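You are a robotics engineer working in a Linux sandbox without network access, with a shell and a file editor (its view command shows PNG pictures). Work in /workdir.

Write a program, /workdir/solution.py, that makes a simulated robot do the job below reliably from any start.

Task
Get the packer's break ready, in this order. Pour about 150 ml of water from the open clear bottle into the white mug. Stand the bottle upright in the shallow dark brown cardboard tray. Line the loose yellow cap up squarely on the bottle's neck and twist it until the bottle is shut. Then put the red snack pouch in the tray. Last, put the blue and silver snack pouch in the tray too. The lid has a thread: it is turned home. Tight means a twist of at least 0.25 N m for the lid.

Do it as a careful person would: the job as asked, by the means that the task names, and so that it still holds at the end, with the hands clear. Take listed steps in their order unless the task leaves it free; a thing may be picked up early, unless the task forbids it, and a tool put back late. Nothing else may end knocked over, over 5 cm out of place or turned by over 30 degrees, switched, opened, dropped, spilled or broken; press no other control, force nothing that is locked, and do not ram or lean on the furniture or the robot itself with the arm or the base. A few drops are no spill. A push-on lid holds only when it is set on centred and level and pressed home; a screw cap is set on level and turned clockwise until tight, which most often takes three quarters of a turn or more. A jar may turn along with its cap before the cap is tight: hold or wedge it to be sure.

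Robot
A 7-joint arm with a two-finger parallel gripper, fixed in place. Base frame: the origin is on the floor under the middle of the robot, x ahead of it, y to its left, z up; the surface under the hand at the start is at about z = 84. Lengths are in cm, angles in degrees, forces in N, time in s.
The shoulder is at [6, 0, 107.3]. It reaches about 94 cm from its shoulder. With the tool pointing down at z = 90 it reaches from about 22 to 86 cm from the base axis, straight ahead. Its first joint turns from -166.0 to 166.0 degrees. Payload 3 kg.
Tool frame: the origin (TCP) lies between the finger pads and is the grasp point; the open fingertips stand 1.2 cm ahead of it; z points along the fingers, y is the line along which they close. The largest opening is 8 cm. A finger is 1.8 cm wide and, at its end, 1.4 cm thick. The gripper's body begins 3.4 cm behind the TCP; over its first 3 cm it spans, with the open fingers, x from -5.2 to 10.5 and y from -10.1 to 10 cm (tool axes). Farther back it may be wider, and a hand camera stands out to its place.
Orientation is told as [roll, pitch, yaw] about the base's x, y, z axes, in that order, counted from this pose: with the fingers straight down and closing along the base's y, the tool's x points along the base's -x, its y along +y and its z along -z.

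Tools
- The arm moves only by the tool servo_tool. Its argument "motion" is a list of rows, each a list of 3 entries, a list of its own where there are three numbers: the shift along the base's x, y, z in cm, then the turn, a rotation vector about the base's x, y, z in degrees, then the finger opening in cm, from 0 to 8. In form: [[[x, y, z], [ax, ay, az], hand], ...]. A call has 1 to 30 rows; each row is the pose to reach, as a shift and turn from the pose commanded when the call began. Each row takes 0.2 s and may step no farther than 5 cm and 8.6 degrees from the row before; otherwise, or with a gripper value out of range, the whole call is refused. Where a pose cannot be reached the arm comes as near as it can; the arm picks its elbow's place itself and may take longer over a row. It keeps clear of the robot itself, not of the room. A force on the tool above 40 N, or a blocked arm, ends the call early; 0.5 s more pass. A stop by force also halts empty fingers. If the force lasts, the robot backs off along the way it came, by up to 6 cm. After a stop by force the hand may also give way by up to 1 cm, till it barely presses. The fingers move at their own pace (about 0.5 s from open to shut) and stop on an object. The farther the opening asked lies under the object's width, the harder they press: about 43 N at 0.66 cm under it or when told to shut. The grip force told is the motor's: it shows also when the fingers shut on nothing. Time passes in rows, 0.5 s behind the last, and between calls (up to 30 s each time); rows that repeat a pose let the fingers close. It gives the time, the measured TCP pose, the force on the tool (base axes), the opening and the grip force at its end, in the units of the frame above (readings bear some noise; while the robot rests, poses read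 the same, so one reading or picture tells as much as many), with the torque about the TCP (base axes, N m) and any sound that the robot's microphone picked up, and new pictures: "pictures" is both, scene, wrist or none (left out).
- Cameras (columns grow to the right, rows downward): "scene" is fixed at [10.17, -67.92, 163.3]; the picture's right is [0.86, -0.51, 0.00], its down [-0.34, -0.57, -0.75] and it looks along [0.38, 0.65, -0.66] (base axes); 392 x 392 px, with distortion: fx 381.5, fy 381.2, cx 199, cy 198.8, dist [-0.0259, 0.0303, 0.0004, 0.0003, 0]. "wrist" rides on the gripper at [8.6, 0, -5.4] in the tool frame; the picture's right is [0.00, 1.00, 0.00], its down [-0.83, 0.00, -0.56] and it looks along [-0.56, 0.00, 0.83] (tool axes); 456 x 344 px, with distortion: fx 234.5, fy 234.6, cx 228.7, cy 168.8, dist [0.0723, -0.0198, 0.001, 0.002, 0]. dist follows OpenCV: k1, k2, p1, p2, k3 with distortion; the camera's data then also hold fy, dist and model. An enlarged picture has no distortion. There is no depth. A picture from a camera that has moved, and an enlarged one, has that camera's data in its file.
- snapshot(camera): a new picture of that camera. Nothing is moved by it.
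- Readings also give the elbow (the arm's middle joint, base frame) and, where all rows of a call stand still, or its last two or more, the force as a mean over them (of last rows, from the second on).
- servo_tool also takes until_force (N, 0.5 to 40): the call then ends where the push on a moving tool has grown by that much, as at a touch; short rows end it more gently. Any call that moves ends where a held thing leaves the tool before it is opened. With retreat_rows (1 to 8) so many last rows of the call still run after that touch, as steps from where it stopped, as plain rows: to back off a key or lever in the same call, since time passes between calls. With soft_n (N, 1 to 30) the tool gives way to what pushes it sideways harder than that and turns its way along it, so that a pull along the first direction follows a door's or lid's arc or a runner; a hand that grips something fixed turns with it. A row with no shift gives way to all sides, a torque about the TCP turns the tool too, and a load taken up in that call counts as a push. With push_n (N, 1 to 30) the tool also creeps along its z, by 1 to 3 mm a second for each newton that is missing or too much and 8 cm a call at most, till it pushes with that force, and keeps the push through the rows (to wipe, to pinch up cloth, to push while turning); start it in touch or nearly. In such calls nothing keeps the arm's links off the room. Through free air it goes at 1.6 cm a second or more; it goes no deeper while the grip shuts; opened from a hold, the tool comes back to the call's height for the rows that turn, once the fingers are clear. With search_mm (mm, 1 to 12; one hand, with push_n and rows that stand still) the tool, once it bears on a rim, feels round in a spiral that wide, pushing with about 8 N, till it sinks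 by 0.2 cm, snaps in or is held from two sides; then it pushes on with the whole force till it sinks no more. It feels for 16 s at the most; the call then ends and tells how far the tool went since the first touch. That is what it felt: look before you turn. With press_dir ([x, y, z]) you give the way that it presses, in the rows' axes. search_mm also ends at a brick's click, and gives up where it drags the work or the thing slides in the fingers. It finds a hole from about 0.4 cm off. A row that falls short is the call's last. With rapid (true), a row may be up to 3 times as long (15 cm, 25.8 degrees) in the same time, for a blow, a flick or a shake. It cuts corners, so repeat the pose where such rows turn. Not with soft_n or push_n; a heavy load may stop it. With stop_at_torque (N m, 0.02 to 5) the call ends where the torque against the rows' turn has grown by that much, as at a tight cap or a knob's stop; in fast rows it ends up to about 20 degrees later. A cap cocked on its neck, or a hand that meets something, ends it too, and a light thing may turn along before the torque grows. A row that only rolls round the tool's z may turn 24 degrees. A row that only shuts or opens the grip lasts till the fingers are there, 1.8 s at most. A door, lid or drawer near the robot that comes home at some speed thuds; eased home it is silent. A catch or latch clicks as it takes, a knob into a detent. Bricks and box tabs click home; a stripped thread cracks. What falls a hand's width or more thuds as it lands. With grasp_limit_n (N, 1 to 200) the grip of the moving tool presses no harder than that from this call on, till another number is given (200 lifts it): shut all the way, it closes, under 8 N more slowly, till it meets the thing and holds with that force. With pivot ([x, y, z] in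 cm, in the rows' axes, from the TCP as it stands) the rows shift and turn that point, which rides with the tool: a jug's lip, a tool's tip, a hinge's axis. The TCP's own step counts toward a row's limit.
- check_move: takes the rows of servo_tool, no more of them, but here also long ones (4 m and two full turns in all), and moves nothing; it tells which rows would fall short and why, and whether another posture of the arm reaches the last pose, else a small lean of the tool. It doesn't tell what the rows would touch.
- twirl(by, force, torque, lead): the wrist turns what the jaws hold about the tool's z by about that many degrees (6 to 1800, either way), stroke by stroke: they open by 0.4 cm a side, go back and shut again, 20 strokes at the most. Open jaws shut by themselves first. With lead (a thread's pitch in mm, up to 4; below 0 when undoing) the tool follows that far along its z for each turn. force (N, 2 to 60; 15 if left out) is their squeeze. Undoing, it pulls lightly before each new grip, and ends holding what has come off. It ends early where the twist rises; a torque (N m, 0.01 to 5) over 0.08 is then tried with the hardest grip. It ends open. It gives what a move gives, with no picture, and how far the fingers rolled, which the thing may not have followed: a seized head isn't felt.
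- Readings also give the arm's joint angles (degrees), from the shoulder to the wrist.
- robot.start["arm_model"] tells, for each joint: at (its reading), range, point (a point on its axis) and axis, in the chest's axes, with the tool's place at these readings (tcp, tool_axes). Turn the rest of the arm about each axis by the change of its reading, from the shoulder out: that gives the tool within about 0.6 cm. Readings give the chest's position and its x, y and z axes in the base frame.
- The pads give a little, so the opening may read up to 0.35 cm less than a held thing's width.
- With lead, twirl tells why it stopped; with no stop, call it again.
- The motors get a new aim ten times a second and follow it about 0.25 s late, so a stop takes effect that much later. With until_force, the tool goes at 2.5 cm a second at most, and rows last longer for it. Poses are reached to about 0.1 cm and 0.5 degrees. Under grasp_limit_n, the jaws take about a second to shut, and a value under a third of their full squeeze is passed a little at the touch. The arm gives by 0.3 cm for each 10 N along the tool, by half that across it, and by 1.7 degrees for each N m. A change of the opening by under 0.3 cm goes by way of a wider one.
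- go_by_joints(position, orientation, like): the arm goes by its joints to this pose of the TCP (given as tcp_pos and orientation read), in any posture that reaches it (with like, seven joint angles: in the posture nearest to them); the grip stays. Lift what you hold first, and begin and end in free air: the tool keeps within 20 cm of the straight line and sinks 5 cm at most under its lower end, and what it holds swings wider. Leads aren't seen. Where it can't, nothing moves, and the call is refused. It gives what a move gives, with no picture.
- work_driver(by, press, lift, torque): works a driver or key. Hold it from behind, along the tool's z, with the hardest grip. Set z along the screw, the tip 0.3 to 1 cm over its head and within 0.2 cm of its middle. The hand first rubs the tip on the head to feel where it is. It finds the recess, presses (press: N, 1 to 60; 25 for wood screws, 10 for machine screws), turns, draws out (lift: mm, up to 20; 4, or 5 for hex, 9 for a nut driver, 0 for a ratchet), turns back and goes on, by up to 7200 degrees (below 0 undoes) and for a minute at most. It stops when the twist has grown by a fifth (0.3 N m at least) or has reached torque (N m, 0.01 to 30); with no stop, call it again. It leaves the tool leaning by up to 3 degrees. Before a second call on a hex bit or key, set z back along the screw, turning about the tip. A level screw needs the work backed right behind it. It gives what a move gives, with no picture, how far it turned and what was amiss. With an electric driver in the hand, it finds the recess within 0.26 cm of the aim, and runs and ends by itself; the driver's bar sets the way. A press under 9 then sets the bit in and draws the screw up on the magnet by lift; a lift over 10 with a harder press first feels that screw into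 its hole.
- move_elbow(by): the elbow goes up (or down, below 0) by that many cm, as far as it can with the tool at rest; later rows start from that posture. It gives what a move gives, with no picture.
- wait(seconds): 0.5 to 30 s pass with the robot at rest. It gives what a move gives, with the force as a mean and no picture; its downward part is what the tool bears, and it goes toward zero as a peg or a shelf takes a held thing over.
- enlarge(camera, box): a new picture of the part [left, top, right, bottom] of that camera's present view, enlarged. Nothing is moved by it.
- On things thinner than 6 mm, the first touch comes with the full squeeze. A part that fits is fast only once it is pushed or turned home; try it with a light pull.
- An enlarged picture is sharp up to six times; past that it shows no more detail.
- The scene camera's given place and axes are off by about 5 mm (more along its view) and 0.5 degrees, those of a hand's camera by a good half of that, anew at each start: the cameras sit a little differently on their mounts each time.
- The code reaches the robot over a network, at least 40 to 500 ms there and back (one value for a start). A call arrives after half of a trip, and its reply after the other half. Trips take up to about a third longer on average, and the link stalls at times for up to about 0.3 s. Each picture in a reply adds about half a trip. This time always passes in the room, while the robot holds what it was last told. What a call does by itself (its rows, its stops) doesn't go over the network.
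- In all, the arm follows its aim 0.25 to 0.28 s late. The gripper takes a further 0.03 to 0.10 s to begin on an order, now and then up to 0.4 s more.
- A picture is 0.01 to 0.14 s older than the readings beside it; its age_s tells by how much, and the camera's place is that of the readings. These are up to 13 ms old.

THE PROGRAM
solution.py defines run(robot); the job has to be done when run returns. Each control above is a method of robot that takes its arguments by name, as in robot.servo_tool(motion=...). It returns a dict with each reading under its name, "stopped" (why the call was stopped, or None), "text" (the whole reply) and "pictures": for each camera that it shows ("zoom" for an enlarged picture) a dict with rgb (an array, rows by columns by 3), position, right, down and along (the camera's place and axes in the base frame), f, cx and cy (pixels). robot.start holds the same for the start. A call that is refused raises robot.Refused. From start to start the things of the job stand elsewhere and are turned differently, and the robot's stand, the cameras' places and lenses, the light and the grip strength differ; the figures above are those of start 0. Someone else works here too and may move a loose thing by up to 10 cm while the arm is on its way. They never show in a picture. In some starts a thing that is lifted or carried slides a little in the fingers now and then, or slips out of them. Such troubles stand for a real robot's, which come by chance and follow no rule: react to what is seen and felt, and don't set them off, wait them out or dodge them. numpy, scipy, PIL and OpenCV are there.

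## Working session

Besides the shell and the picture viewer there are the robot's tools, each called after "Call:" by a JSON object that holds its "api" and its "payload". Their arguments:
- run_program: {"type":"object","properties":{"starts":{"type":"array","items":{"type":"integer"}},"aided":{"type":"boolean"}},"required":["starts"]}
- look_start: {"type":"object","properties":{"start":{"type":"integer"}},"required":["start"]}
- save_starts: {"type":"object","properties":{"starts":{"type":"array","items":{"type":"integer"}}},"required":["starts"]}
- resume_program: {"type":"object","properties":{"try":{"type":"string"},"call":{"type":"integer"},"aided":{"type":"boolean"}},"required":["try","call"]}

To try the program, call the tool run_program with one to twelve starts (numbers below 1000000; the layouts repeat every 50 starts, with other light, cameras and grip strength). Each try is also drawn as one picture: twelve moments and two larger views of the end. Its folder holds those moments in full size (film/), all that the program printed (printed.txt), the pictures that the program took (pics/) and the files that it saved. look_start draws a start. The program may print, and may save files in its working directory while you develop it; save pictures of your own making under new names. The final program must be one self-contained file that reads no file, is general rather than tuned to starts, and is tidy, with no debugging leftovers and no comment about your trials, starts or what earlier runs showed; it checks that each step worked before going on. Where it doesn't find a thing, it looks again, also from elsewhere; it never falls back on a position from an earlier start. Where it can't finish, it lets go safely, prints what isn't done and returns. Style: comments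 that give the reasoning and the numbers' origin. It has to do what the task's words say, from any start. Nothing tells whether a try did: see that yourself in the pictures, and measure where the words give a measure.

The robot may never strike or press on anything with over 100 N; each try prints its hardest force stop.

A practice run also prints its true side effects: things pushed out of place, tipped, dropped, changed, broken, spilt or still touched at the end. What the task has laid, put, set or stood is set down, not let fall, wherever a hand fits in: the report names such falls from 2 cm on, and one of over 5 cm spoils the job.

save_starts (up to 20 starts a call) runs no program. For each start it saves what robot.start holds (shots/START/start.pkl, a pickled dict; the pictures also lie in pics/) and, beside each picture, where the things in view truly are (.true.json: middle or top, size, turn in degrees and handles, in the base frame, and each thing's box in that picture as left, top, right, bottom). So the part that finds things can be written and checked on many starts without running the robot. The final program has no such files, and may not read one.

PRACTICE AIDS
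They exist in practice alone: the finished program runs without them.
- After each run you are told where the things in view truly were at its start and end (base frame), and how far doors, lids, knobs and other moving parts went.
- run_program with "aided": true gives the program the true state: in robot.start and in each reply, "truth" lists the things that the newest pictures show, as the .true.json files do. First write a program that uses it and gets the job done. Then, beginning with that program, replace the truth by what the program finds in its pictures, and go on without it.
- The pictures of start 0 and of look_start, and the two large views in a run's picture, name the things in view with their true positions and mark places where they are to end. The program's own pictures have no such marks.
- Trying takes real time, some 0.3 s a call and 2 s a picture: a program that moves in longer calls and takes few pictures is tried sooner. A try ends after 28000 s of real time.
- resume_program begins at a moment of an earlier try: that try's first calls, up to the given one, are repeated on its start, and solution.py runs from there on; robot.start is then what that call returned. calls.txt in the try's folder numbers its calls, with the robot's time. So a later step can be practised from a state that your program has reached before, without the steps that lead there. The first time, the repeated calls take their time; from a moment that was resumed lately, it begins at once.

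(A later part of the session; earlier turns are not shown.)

```bash
cd /workdir; wc -l src/*; cat src/p0_head.py
```

```text
  120 src/p0_head.py
  312 src/p1_see.py
  346 src/p2_plan.py
  232 src/p3_ways.py
   67 src/p4_arm.py
  270 src/p5_skills.py
  304 src/p6_job.py
 1651 total
"""Get the packer's break ready.

Lengths are in cm, angles in degrees, forces in N, all in the robot's base frame.
"""
import copy
import warnings
from collections import namedtuple
from contextlib import suppress
from functools import lru_cache
from itertools import islice, product
from operator import itemgetter

import cv2
import numpy as np
from scipy import ndimage
from scipy.optimize import minimize
from scipy.sparse import csr_matrix
from scipy.sparse.csgraph import dijkstra
from scipy.spatial.distance import cdist
from scipy.spatial.transform import Rotation

# ------------------------------------------------------------------ the things, as measured

BENCH = 84.0                                # height of the bench top, from the robot's data
BOTTLE_RADIUS, BOTTLE_HEIGHT = 3.2, 21.3
RING_RADIUS, RING_HEIGHT = 1.46, 19.85      # the yellow seal ring that stays on the neck
MUG_RADIUS, MUG_HEIGHT = 3.9, 9.5
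TRAY_HALF = np.array([10.0, 6.5])           # half its length and width, outside
TRAY_HEIGHT, TRAY_CARD = 5.5, 0.4           # floor and walls are of the same card
CAP_RADIUS, CAP_HEIGHT = 1.6, 1.3
CAP_BEVEL = 0.27                            # its rounded top edge looks that much smaller
# A pouch is a stack of ovals that ends in a seam along its own x, bent over toward its -y.
# Each row: height, x and y of the middle, half width, half thickness.
POUCH_SLICES = {
    'red': np.array([[0, 0.15, 0, 3.05, 2.3], [5.5, 0.3, 0.1, 2.55, 2.0], [8.5, 0.35, -0.2, 2.85, 2.05],
                     [11.5, 0.15, -1.1, 3.0, 1.1], [12.3, -0.1, -1.35, 2.9, 0.8], [14, -2.7, -1.9, 0.5, 0.3]]),
    'blue': np.array([[0, -0.2, 0, 2.6, 2.2], [4.5, -0.3, 0, 2.6, 2.2], [7.3, -0.3, -0.5, 2.65, 1.75],
                      [9.3, 0, -0.9, 2.9, 1.35], [10.9, 0.25, -1.8, 2.9, 0.35]])}
LYING = 2.3                                 # height of a lying pouch's axis
POUCH_WAIST = {'red': 7.2, 'blue': 5.0}     # up to here a pouch keeps its thickness


class Trouble(Exception):
    """A step cannot be carried out as things stand."""


# ------------------------------------------------------------------ geometry

UP = np.array([0.0, 0.0, 1.0])
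FINGERS_DOWN = np.diag([-1.0, 1.0, -1.0])   # the tool's axes at orientation [0, 0, 0]


def turn(axis, degrees):
    """Rotation matrices about axis 0, 1 or 2, for one angle or an array of them."""
    angle = np.radians(np.asarray(degrees, float))
    i, j = (axis + 1) % 3, (axis + 2) % 3
    matrix = np.zeros(angle.shape + (3, 3))
    matrix[..., axis, axis] = 1
    matrix[..., i, i] = matrix[..., j, j] = np.cos(angle)
    matrix[..., j, i] = np.sin(angle)
    matrix[..., i, j] = -np.sin(angle)
    return matrix


def turn_by(vector):
    return Rotation.from_rotvec(np.radians(vector)).as_matrix()


def turn_between(start, end):
    """The rotation vector, in base axes, that takes the axes `start` to `end`."""
    return np.degrees(Rotation.from_matrix(end @ np.swapaxes(start, -1, -2)).as_rotvec())


def length(vectors):
    return np.linalg.norm(vectors, axis=-1)


def righting(up):
    """The rotation vector that makes a unit vector point straight up."""
    axis = np.cross(up, UP)
    return axis * (np.degrees(np.arctan2(length(axis), up[..., 2])) / (length(axis) + 1e-9))[..., None]


def heading(degrees):
    """Level unit vectors."""
    return turn(2, degrees)[..., 0]


def circle(radius, height=0.0, count=24):
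    return radius * heading(np.arange(count) * 360 / count) + height * UP


def place_at(foot, yaw=0.0, tip=0.0):
    """A thing's place: its foot's x, y and z, its yaw, and how far it is tipped about its own x."""
    return np.array([*foot[:3], yaw, tip])


def axes_of(place):
    return turn(2, place[..., 3]) @ turn(0, place[..., 4])


def placed(points, place):
    """Where a thing's own points are when it has this place, or each of many places."""
    return points @ np.swapaxes(axes_of(place), -1, -2) + place[..., None, :3]


def ramp(value, zero_at, one_at):
    return np.clip((value - zero_at) / (one_at - zero_at), 0, 1)


def pouch_skin(name, heights, grown=0.0):
    """Points round a pouch at these heights, `grown` cm outside its skin."""
    slices = POUCH_SLICES[name]
    rings = []
    for z in heights:
        x, y, wide, thick = (np.interp(z, slices[:, 0], column) for column in slices.T[1:])
        rings.append(circle(1, count=14) * np.maximum([wide + grown, thick + grown, 0], 0) + [x, y, z])
    return np.concatenate(rings)
```

```bash
cd /workdir; cat src/p3_ways.py
```

```text
# ------------------------------------------------------------------ holds and ways
# A way is a list of hand poses (tcp, axes). Each *_options function lists the ways in which
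# a step can be done, as (dislike, way, details); the room picks among them.

AZIMUTHS = np.arange(-180, 180, 15)
CORNERS = list(product((1, -1), repeat=2))      # of the tray, as the signs of its own x and y
NO_WAY = 100.0          # the cost of a later step for which no way is known yet
RESTANDING = 12.0       # and that of standing a pouch elsewhere first, to get another hold on it
GRIP_HEIGHT = 12.0      # on the bottle: under its shoulder, yet the level hand clears the tray's wall
CAP_LEAN = 34           # the camera then looks straight down, and the arm reaches a far tray
# Ways in to a grip, as steps (ahead, up) from it, along which the thing stays in the camera's view.
BOTTLE_WAY_IN = [(-7, 17), (-7, 11), (-5.5, 6), (-2, 1.5), (0, 0)]
CAP_WAY_IN = [(0, 18), (0, 12), (0, 7), (0, 2), (0, 0)]
POUCH_WAY_IN = [(-8, 18), (-6, 12), (-2.5, 7), (-0.5, 3), (0, 0)]


def hold(name, point, azimuth, lean, roll=180, width=0.0):
    """The load that results from gripping a thing at this point and from this side of it."""
    axes = tool_axes(azimuth, lean, roll)
    return Load(name, -np.asarray(point, float) @ axes, axes.T, width)


# The TCP stops just short of the bottle's axis, which keeps the palm off it. Over the cap it
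# is as high as lets the leaning fingertips clear the bench.
BOTTLE_HOLDS = [(dislike, hold('bottle', [-short, 0, GRIP_HEIGHT], 0, lean, width=2 * BOTTLE_RADIUS))
                for dislike, short, lean in ((0, 0.5, 90), (2, 0.7, 75))]
CAP_HOLD = hold('cap', [-0.2, 0, 1.67], 0, CAP_LEAN, width=2 * CAP_RADIUS)


def hand_at(load, place):
    """The hand's pose at which its load has this place, or each of many places."""
    axes = axes_of(place) @ load.axes.T
    return place[..., :3] - axes @ load.foot, axes


def way_to(load, place, steps):
    tcp, axes = hand_at(load, place)
    ahead = axes[:, 2] * [1, 1, 0]          # shrinks to nothing as the fingers point down
    return [(tcp + forward * ahead + up * UP, axes) for forward, up in steps]


def way_down(load, place, slant=0):
    """Straight down from over the tray's wall. Higher up a slant spares the reach of the arm."""
    return way_to(load, place, [(-8 * slant, 17.5), (-3 * slant, 12), (0, 7.2), (0, 3.5), (0, 0)])


def way_in(load, place, yaw):
    """The way to a grip. A round thing may be taken from any side, which `yaw` picks."""
    if load.name in POUCH_SLICES:
        return way_to(load, place, POUCH_WAY_IN)
    return way_to(load, place_at(place, yaw), BOTTLE_WAY_IN if load.name == 'bottle' else CAP_WAY_IN)


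def grip_options(holds, place):
    return [(dislike, way_in(load, place, yaw), (load, yaw))
            for dislike, load in holds for yaw in ([0] if load.name in POUCH_SLICES else AZIMUTHS)]


def view_options(room, name, distance, load):
    """Pairs of poses from which the wrist camera sees a thing, past the bottle if that is in the hand."""
    point = placed(LOOKS[name].height * UP[None], room.places[name])[0]
    if load:
        turned = [(0, hand_at(load, place_at(point, yaw))[1]) for yaw in AZIMUTHS]
        # The bottle fills the middle of the picture, out to a slope of 0.4 of 0.92.
        sights = [([0.58 * side, down, 1], [0.72 * side, down, 1]) for side in (1, -1) for down in (0.05, 0.15)]
    else:                                   # a slanting view shows the sides of things too
        turned = [(abs(lean - 50) / 12, tool_axes(yaw, lean)) for yaw in AZIMUTHS for lean in (22, 36, 50, 64)]
        sights = [([0, 0.15, 1], [0.2, -0.2, 1])]
    options = []
    for (dislike, axes), pair in product(turned, sights):
        cameras = point - distance * np.array(pair) @ CAMERA_AXES @ axes.T
        in_the_way = room.gaps(np.linspace(point, cameras, 14)[2:], 3.0, [name], off_bench=slice(0)) < 0
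        options.append((dislike + 12 * in_the_way.mean(), [(at - axes @ CAMERA_AT, axes) for at in cameras], None))
    return options


def pouring_pose(load, mug, yaw, tip):
    """The hand's pose with the bottle tipped sideways and its lip over the mug.

    The lip stays 1.5 cm short of the middle, as the stream drifts onward a little. It comes
    down only as the hand, which swings down beside the mug, leaves room: to 4 cm over the rim.
    """
    side = 1 if tip > 0 else -1
    height = np.interp(abs(tip), (0, 20, 40, 60, 72, 80, 92), (37, 36, 31, 23, 16, 14, 13.3))
    lip = mug[:3] + 1.5 * side * heading(yaw + 90) + height * UP
    foot = lip - turn(2, yaw) @ turn(0, tip) @ [0, -1.1 * side, BOTTLE_HEIGHT]
    return hand_at(load, place_at(foot, yaw, tip))


def pour_options(load, mug):
    tips = np.array([0.1, 20, 40, 50, 60, 66, 72, 80, 92])
    return [(0, [pouring_pose(load, mug, yaw, tip) for tip in side * tips], (yaw, side))
            for yaw in AZIMUTHS for side in (1, -1)]


def floor_place(tray, x, y, yaw=0.0):
    """The place on the tray's floor at [x, y] of its own axes."""
    return place_at(placed(np.array([[x, y, TRAY_CARD]]), tray)[0], yaw)


def corner_place(tray, corner, gap, yaw=0.0):
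    """The bottle's place in a corner, this far from both walls."""
    return floor_place(tray, *(np.array(corner) * (TRAY_HALF - TRAY_CARD - BOTTLE_RADIUS - gap)), yaw)


def stand_options(load, tray, dislikes):
    """Down to the floor well clear of the walls, and then across into a corner."""
    return [(dislike, way_down(load, corner_place(tray, corner, 1.5, yaw))
             + [hand_at(load, corner_place(tray, corner, 0.4, yaw))], (corner, yaw))
            for corner, dislike in dislikes.items() for yaw in AZIMUTHS]


def on_neck(bottle, yaw):
    """The cap's place when its rim is level with the bottle's mouth."""
    return place_at(bottle[:3] + BOTTLE_HEIGHT * UP, yaw)


def screw_options(load, bottle):
    """To beside the neck, where the camera sees both cap and ring, onto it, and one stroke round."""
    return [((100 - stroke) / 20,
             way_to(load, on_neck(bottle, yaw), [(-10, 7), (-10, 1.5), (0, 1.5)])
             + [hand_at(load, on_neck(bottle, yaw - part)) for part in np.linspace(0, stroke, 6)], (yaw, stroke))
            for yaw in AZIMUTHS for stroke in (100, 70, 45)]


def carry_options(cap, shifts):
    """To the cap of the shut bottle, on by one of these (dislike, shift), and away."""
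    ways = [way_to(hold('cap', [-0.2, 0, 1.1], 0, lean), place_at(cap, yaw), [(-8, 8), (-4, 3), (0, 0)])
            for yaw in AZIMUTHS for lean in (CAP_LEAN, 50, 66)]
    return [(dislike, way + [(tcp + shift, axes) for tcp, axes in way[::-1]], shift)
            for dislike, shift in shifts for way in ways]


@lru_cache
def pouch_holds(name):
    """(dislike, load) for the ways of holding a pouch.

    Toward its top a pouch is a wedge that would squirt out of the fingers. They find parallel
    faces on its two side seams, at any height, and on its front and back at the waist.
    """
    slices = POUCH_SLICES[name]
    top = slices[-1, 0]
    skin = pouch_skin(name, np.linspace(0, top, 15))
    sweep = np.concatenate([skin - drop * UP for drop in np.arange(0, 8, 0.5)])

    def first_that_fits(grips, *side):
        """The palm, 3.4 cm behind the TCP, must pass the pouch by 4.5 mm as the hand comes down."""
        for height, short in grips:
            x, y, wide, thick = (np.interp(height, slices[:, 0], column) for column in slices.T[1:])
            width = 2 * length(heading(side[0] + 90) * [wide, thick, 0])
            load = hold(name, [x, y, height] - short * heading(side[0]), *side, width=width)
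            across, _, along = (load.foot + sweep @ load.axes.T).T
            hand = np.where(abs(across) < 2.5, -2.95, -3.6 - 0.5 * across.clip(0, 2.5))
            if (along > hand)[(across > -6) & (across < 12)].all():
                return load
        return None

    by_seams = [(top - depth, short) for depth in (2.9, 2.6, 2.3) for short in (0, 0.3)]
    by_waist = [(POUCH_WAIST[name], short) for short in (0.3, 0.5, 0.7)]
    holds = [(lean / 100 + (roll == 0) + (skew / 10) ** 2, first_that_fits(by_seams, side + skew, lean, roll))
             for side in (90, -90) for skew in (0, 10, -10, 20, -20)
             for lean, roll in ((0, 180), (20, 180), (38, 180), (55, 180), (72, 180), (20, 0), (40, 0))]
    holds += [(2 + abs(skew) / 15, first_that_fits(by_waist, side + skew, lean))
              for side in (0, 180) for skew in (0, 15, -15, 30, -30) for lean in (76, 88)]
    return [(dislike, load) for dislike, load in holds if load]


class Stowage:
    """Which hold and which spot in the tray suit the pouches that are still to go in."""

    # A pouch's middle keeps 3.4 cm from the walls, or 3 with its flat side to an end wall.
    SPOTS = [(x, y) for x in (-6, -4, -2, 0, 2, 4, 6) for y in (-2.9, 2.9)] + [(-6.6, 0), (-1, 0), (1, 0), (6.6, 0)]

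    def __init__(self, room, names, held=None):
        tray = room.places['tray']
        self.slots = np.array([[floor_place(tray, *spot, tray[3] + yaw) for yaw in AZIMUTHS] for spot in self.SPOTS])
        self.tables = []                    # for each pouch its holds, with the arm's cost at each slot
        for name in names:
            grips = self.handiest_grips(room, name) if name in room.places else [(0, held)]
            room = room.supposing(**{name: None})
            self.tables.append([(load, cost + self.arm_costs(room, load)) for cost, load in grips])

    @staticmethod
    def handiest_grips(room, name):
        grips = {}
        for plan in room.plans(grip_options(pouch_holds(name), room.places[name]), ignore=[name]):
            if len(grips) < 16:
                grips.setdefault(id(plan.details[0]), (plan.cost, plan.details[0]))
        return [*grips.values(), *((RESTANDING + dislike, load) for dislike, load in pouch_holds(name) if dislike < 1)]

    def arm_costs(self, room, load):
        """Over the tray's wall the arm must stretch the most, and at its floor it is nearest to things."""
        places = np.array([self.slots + place_at(7.2 * UP), self.slots])
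        joints, choice = postures(*hand_at(load, places.reshape(-1, 5)))
        costs = np.full(places.shape[:3], np.inf)
        np.minimum.at(costs.ravel(), choice, room.arm_strain(joints))
        return costs.max(0)

    def choices(self, room, number=0):
        """(cost, load, slot) for a pouch, the best first, counting in the pouch that follows it."""
        table = self.tables[number]
        costs = np.array([cost for _, cost in table])
        for (load, _), cost in zip(table, costs):
            within = np.isfinite(cost)
            cost[within] += room.hand_strain(*hand_at(load, self.slots[within]), load)
        found = [(costs[:, spot, yaw].min(), table[costs[:, spot, yaw].argmin()][0], slots[yaw])
                 for spot, slots in enumerate(self.slots) for yaw in np.argsort(costs[:, spot].min(0))[:3]]
        found = sorted((choice for choice in found if np.isfinite(choice[0])), key=itemgetter(0))
        if number + 1 == len(self.tables):
            return found
        both, unhindered = [], self.least_cost(room, number + 1)
        for cost, load, slot in found:
            if len(both) > 3 and cost + unhindered + 3 > both[0][0]:    # the rest can gain but little
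                break
            both.append((cost + self.least_cost(room.supposing(**{load.name: slot}), number + 1), load, slot))
            both.sort(key=itemgetter(0))
        return both

    def workable(self, room):
        """(cost, plans) for those choices for the first pouch to which there is a way down."""
        for cost, load, slot in self.choices(room):
            plans = room.plans([(cost + slant, way_down(load, slot, slant), (load, slot, slant)) for slant in (0, 1)],
                               load=load)
            if plans:
                yield cost, plans

    def plans(self, room, count):
        """Plans for setting the first pouch down, from its best few choices."""
        return sorted((plan for _, plans in islice(self.workable(room), count) for plan in plans), key=itemgetter(0))

    def least_cost(self, room, number=0):
        return min([NO_WAY * (len(self.tables) - number)] + [cost for cost, _, _ in self.choices(room, number)])
```

```bash
cd /workdir; cat src/p4_arm.py src/p5_skills.py
```

```text
# ------------------------------------------------------------------ the controls

class Arm:
    """The robot's controls in terms of poses.

    Rows are counted from the measured pose while the robot adds them to the commanded one.
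    So each move takes up the error of the last, and a press lasts until it is taken back.
    """

    def __init__(self, robot):
        self.robot = robot
        self.opening = 8.0
        self.note(robot.start)

    def note(self, reply):
        """Keep a reply's readings. True unless the call was stopped."""
        self.tcp, self.joints = np.array(reply['tcp_pos']), np.array(reply['joint angles'])
        self.axes = Rotation.from_euler('xyz', reply['orientation'], degrees=True).as_matrix() @ FINGERS_DOWN
        self.force = np.array(reply.get('mean force', reply['contact_force']))
        self.twist = reply['torque'][2]
        self.width, self.squeeze, self.stopped = reply['gripper_width'], reply['grasp_force'], reply['stopped']
        return not self.stopped

    def move(self, way, step=4.0, swing=7.0, rest=0, **options):
        """Go through a way by at most `step` cm and `swing` degrees a row. False if stopped."""
        poses, tcp, axes = [], self.tcp, self.axes
        for next_tcp, next_axes in way:
            shift, turning = next_tcp - tcp, turn_between(axes, next_axes)
            count = int(max(length(shift) / step, length(turning) / swing)) + 1
            poses += [(tcp + share * shift, turn_by(share * turning) @ axes)
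                      for share in np.arange(1, count + 1) / count]
            tcp, axes = next_tcp, next_axes
        poses += poses[-1:] * rest
        for first in range(0, len(poses), 30):
            rows = [[(tcp - self.tcp).tolist(), turn_between(self.axes, axes).tolist(), self.opening]
                    for tcp, axes in poses[first:first + 30]]
            if not self.note(self.robot.servo_tool(motion=rows, **options)):
                return False
        return True

    def shift(self, by, **options):
        return self.move([(self.tcp + by, self.axes)], **options)

    def grip(self, opening, **options):
        self.opening = float(np.clip(opening, 0, 8))
        return self.shift(0, **options)

    def take_posture(self, joints, halvings=2):
        """Go by the joints. A hop that is refused as a whole may still be made in parts."""
        _, _, tcp, frames = arm_frames(joints)
        with warnings.catch_warnings():     # a level hand has many equal sets of angles; any will do
            warnings.simplefilter('ignore')
            angles = Rotation.from_matrix(frames[6] @ FINGERS_DOWN).as_euler('xyz', degrees=True)
        try:
            return self.note(self.robot.go_by_joints(position=tcp.tolist(), orientation=angles.tolist(),
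                                                     like=joints.tolist()))
        except self.robot.Refused:
            if not halvings:
                raise
        return all(self.take_posture(part, halvings - 1) for part in ((self.joints + joints) / 2, joints))

    def weigh(self, seconds):
        self.note(self.robot.wait(seconds=seconds))
        return -self.force[2]

    def mean_twist(self):
        return np.mean([self.robot.wait(seconds=0.5)['torque'][2] for _ in range(4)])
# ------------------------------------------------------------------ looking, going, taking

TOUCH = 3.0             # a push that stands well clear of the force sensor's noise of 0.5 N
# Bottle and cap get the full squeeze. A pouch weighs 0.6 N and is crushed or shot out by much more.
SQUEEZE = {'bottle': 200, 'cap': 200, 'red': 12, 'blue': 12}


class Worker:
    """What all steps of the job have in common."""

    def __init__(self, robot):
        self.robot, self.arm, self.room = robot, Arm(robot), Room()
        self.load = None
        self.free_spots = []                # where things stood, the bench is known to be bare
        self.grey = self.seat = None        # the wrist camera's colour cast and its place on the hand
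        self.sightings = {}                 # for each thing the last views that agree on its place

    def as_view(self, picture, load=None):
        """A wrist picture, without the parts that the fingers and a load take up."""
        view = View(picture, self.grey, self.seat)
        axes = np.array([picture['right'], picture['down'], picture['along']]).T @ CAMERA_AXES
        bodies = finger_corners(self.arm.width)
        if load:
            bodies += [load.foot + outline_of(load.name) @ load.axes.T]
        for body in bodies:
            view.hide(picture['position'] + (body - CAMERA_AT) @ axes.T)
        return view

    def snapshot(self):
        return self.robot.snapshot(camera='wrist')['pictures']['wrist']

    def look(self):
        return self.as_view(self.snapshot(), self.load)

    def sweep(self, radius, lean):
        """Views from along an arc high over the bench.

        The scene camera points into the midst of the work. The arc zigzags so that edges of
        any direction cross some baseline, and it ends short of the mast beside the robot.
        """
        scene = self.robot.start['pictures']['scene']
        aim = scene['position'] + scene['along'] * (BENCH - scene['position'][2]) / scene['along'][2] - SHOULDER
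        middle = np.clip(np.degrees(np.arctan2(aim[1], aim[0])), -18, 18)
        self.travel([(np.maximum(self.arm.tcp, [-np.inf, -np.inf, 135]), self.arm.axes)])
        pictures = []
        for k, aside in enumerate(range(-70, 71, 10)):
            tcp = SHOULDER + (radius + 6 * (k % 2)) * heading(middle + aside) + 33 * UP
            axes = turn_by(0.3 * aside * heading(middle + aside)) @ tool_axes(middle + aside, lean)
            joints, _ = postures(tcp[None], axes[None])
            # Left to itself the arm would wind joint 7 up to its end.
            with suppress(self.robot.Refused):
                self.check(self.arm.take_posture(min(joints, key=lambda q: abs(q[2]) + abs(q[4]) - q[6])))
            self.travel([(tcp, axes)])
            pictures.append(self.snapshot())
        if self.seat is None:
            self.grey, self.seat = grey_of(pictures), camera_seat(pictures)
        return [self.as_view(picture) for picture in pictures]

    def survey(self, names):
        """Find these things anywhere on the bench, and map what else stands there."""
        missing = list(names)
        for radius, lean in ((47, 40), (57, 52), (40, 25)):
            views = self.sweep(radius, lean)
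            for name in list(missing):
                place = locate(views, name, place_at([SHOULDER[0] + 25, 0, BENCH]), 100)
                if place is not None:
                    self.note_place(name, place, sorted(views, key=lambda view: view.pixel_size(place[:3]))[1:3])
                    missing.remove(name)
            if not self.room.mapped:
                self.room.map_clutter(views)
            if not missing:
                return
        raise Trouble('nowhere to be seen: ' + ', '.join(missing))

    def capped(self):
        return 'cap' in self.room.places and self.room.places['cap'][2] > BENCH + RING_HEIGHT

    def note_place(self, name, place, views):
        self.room.places[name], self.sightings[name] = place, views
        if name == 'cap' and self.capped():     # the cap hides the ring, and stands in for it
            self.room.places['bottle'][:2] = place[:2]

    def inspect(self, name, twice=True):
        """Go and look at a thing from two sides, and from farther off if it has gone. True if it has moved."""
        name = 'cap' if name == 'bottle' and self.capped() else name
        old = self.room.places[name]
        # The tray needs more distance to fit the picture, and a carried bottle to clear the bench.
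        nearest = 24 + 6 * (name == 'tray') + 9 * bool(self.load)
        for distance, reach in ((nearest, 13), (nearest + 10, 20), (nearest + 20, 35)):
            plan = self.go(self.room.plans(view_options(self.room, name, distance, self.load), load=self.load))
            if plan:
                views = [self.look()]
                self.travel(plan.way[1:], rest=2)
                views.append(self.look())
                place = locate(views, name, old, reach)
                if place is not None:
                    shift = distance_between(name, place, old)
                    moved = shift > distance / 22   # more than the camera errs by
                    if moved or not self.load:      # a glance past the bottle is the less exact
                        self.note_place(name, place, views)
                    if shift > 4 and twice:         # it was at the edge of these pictures
                        self.inspect(name, twice=False)
                    return moved
        if self.load:
            raise Trouble(f'the {name} is no longer to be seen')
        self.survey([name])
        return True

    def still_there(self, name):
        """Sharpen a thing's place by a picture from where the hand is. False if it is missing there."""
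        view, looks, old = self.look(), LOOKS[name], self.room.places[name]
        if np.isfinite(looks.match(view, old[None], looks.gap)).mean() < 0.55:
            return True
        place, score = fit([view], looks, old)
        # One view tells nothing along its own line of sight, and little of a pouch's yaw.
        sight = old[:3] + looks.height * axes_of(old)[:, 2] - view.position
        place[:2] -= sight[:2] * ((place - old)[:3] @ sight) / (sight @ sight)
        shifted = distance_between(name, place, old) > 1.5 and agreement([view], looks, old[None])[0] < 0.85 * score
        if shifted or score < 0.75 * looks.enough:
            return False
        views = self.sightings[name][-3:] + [view]
        self.note_place(name, fit(views, looks, old)[0] if name in POUCH_SLICES else place, views)
        return True

    def scene_place(self, name):
        """Where the scene camera shows a thing, or None. It is off by cm, but always by the same."""
        scene, old = self.robot.start['pictures']['scene'], self.room.places[name]
        grey, size = grey_of([scene]), scene['rgb'].shape[0]
        left, top = np.clip(View(scene, grey).pixels(old[:3] + 5 * UP) - 70, 0, size - 140).astype(int).tolist()
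        zoom = self.robot.enlarge(camera='scene', box=[left, top, left + 140, top + 140])['pictures']['zoom']
        return locate([View(zoom, grey)], name, old, 15)

    def load_foot(self):
        return self.arm.tcp + self.arm.axes @ self.load.foot

    def check_hold(self, slide):
        """See how far the bottle or cap has slid in the fingers, by up to `slide` either way."""
        places = np.array([place_at(self.load_foot() + share * slide) for share in np.linspace(-1, 1, 121)])
        scores = agreement([self.as_view(self.snapshot())], LOOKS[self.load.name], places)
        if scores.max() > 0.3:
            self.load = self.load._replace(foot=(places[scores.argmax(), :3] - self.arm.tcp) @ self.arm.axes)

    def check(self, arrived):
        """Raise Trouble if the last move was stopped or has lost the load."""
        reason, load = self.arm.stopped, self.load
        if load and not arrived:
            self.arm.grip(0)
        if load and self.arm.width < 0.6 * load.width:
            self.load = None
            self.room.places[load.name] = place_at([*self.arm.tcp[:2], BENCH])
            raise Trouble(f'the {load.name} is not in the fingers')
        if not arrived:
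            raise Trouble(reason)

    def travel(self, way, **options):
        self.check(self.arm.move(way, **options))

    def go(self, plans):
        """Go to the start of the best plan that there is a clear route to. Returns it, or None."""
        def effort(plan):
            """A start should also be near, in the open, and without a twisted upper arm, which servo_tool winds up."""
            return (plan.cost + abs(plan.joints - self.arm.joints).max() / 100 + (plan.joints[2] / 90) ** 2
                    + 3 * ramp(self.room.leeway(plan.joints[None], self.load).min(), 4, 0))

        for plan in sorted(plans, key=effort)[:25]:
            route = self.room.route(self.arm.joints, plan.joints, self.load)
            if route is not None:
                with suppress(self.robot.Refused):
                    for joints in route:
                        self.check(self.arm.take_posture(joints))
                    self.travel(plan.way[:1], rest=1)
                    return plan
        return None

    def go_over(self, name, options_at):
        """Bring the bottle to the start of a way that ends at a thing which someone may shift meanwhile.

        From there only the scene camera sees the thing, and the arm may be in its way. So what
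        it tells is checked by the wrist camera.
        """
        for doubts in range(4):
            moved = self.inspect(name)
            before = self.scene_place(name)
            plan = self.go(self.room.plans(options_at(self.room.places[name]), load=self.load))
            if not plan:
                raise Trouble(f'no clear way to the {name}')
            after = self.scene_place(name)
            if before is None or (doubts and not moved):
                return plan
            if after is not None and distance_between(name, before, after) < 1:
                return plan
        raise Trouble(f'the {name} keeps moving')

    def close_in(self, load, yaw):
        """Follow the way in to a grip, looking on the way. Backs out if the thing is not there."""
        name = load.name
        for stop in range(4):
            way = way_in(load, self.room.places[name], yaw)
            self.travel([way[stop]], step=2.5, rest=2)
            if stop != 1 and not self.still_there(name):
                self.travel(way[stop::-1])
                return False
        return True

    def grips(self, name, holds):
        return self.room.plans(grip_options(holds, self.room.places[name]), ignore=[name])

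    def take(self, name, holds):
        """Pick a thing up by the handiest of some holds."""
        self.arm.grip(8)
        for _ in range(5):
            plan = self.go(self.grips(name, holds))
            if plan and self.close_in(*plan.details):
                break
            if not self.inspect(name) and not plan:
                raise Trouble(f'no clear way to the {name}')
        else:
            raise Trouble(f'the {name} is never where it was seen')
        load, yaw = plan.details
        tcp, axes = way_in(load, self.room.places[name], yaw)[-1]
        if name == 'cap':                   # it is so low that the fingers must feel for the bench
            self.arm.move([(tcp - 0.9 * UP, axes)], step=0.15, until_force=TOUCH)
            if abs(self.arm.tcp[2] + 0.15 - tcp[2]) > 0.6:
                raise Trouble('the fingers did not meet the bench beside the cap')
            tcp[2] = self.arm.tcp[2] + 0.15
        self.arm.move([(tcp, axes)], until_force=TOUCH)
        if length(self.arm.tcp - tcp) > 0.6:
            raise Trouble(f'the hand met something short of the {name}')
        place = self.room.places.pop(name)
        self.free_spots.append([*place[:2], BENCH])
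        foot = (place[:3] - self.arm.tcp) @ self.arm.axes
        self.load = load._replace(foot=np.array([foot[0], load.foot[1], foot[2]]))     # the fingers centre it
        self.check(self.arm.grip(0, grasp_limit_n=SQUEEZE[name]))
        # Straight up, unless things or the arm's reach call for a slant.
        ends = tcp + 12 * UP - np.outer([0, 6, 12], axes[:, 2] * [1, 1, 0])
        strains, _ = self.room.follow(np.tile(self.arm.joints, (3, 1)), np.linspace(tcp, ends, 7, axis=1)[:, 1:],
                                      np.tile(axes, (3, 6, 1, 1)), load=self.load)
        self.travel([(ends[np.argmin(strains + [0, 1, 2])], axes)], step=2, rest=2)

    def set_down(self, depth, step):
        """Lower the load until it bears on something, or by `depth`. Returns its foot's height."""
        self.arm.shift(-depth * UP, step=step, until_force=TOUCH)
        self.check(True)
        return self.load_foot()[2]

    def release(self, place, slant=0):
        """Open and leave by the way that the load came down."""
        way = way_down(self.load, place, slant)[::-1]
        self.room.places[self.load.name], self.load = place, None
        self.arm.grip(8)
        self.travel([(self.arm.tcp + tcp - way[0][0], self.arm.axes) for tcp, _ in way[1:]], step=2)

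    def put_aside(self, dislike=lambda place: 0):
        """Stand the load on a free spot of the bench, or, if none can be reached, on what is under it."""
        load = self.load
        places = [place_at(spot, yaw) for spot in self.free_spots for yaw in AZIMUTHS[::2]]
        plan = self.go(self.room.plans([(dislike(place), way_down(load, place), place[3]) for place in places],
                                       load=load))
        self.set_down(self.load_foot()[2] - BENCH + 2, step=0.5)
        self.release(place_at([*self.load_foot()[:2], BENCH], plan.details if plan else 0))

    def let_go(self):
        """Come up and away from whatever went on, and end with an empty hand."""
        arm, load = self.arm, self.load
        if not load:
            arm.grip(8)
        axes = turn_by(righting(arm.axes @ load.axes[:, 2])) @ arm.axes if load else arm.axes
        self.travel([(arm.tcp + np.clip(BENCH + 30 - arm.tcp[2], 2, 18) * UP, axes)], step=2)
        if load:
            self.put_aside(lambda place: length(place[:3] - self.free_spots[-1]) / 10)
```

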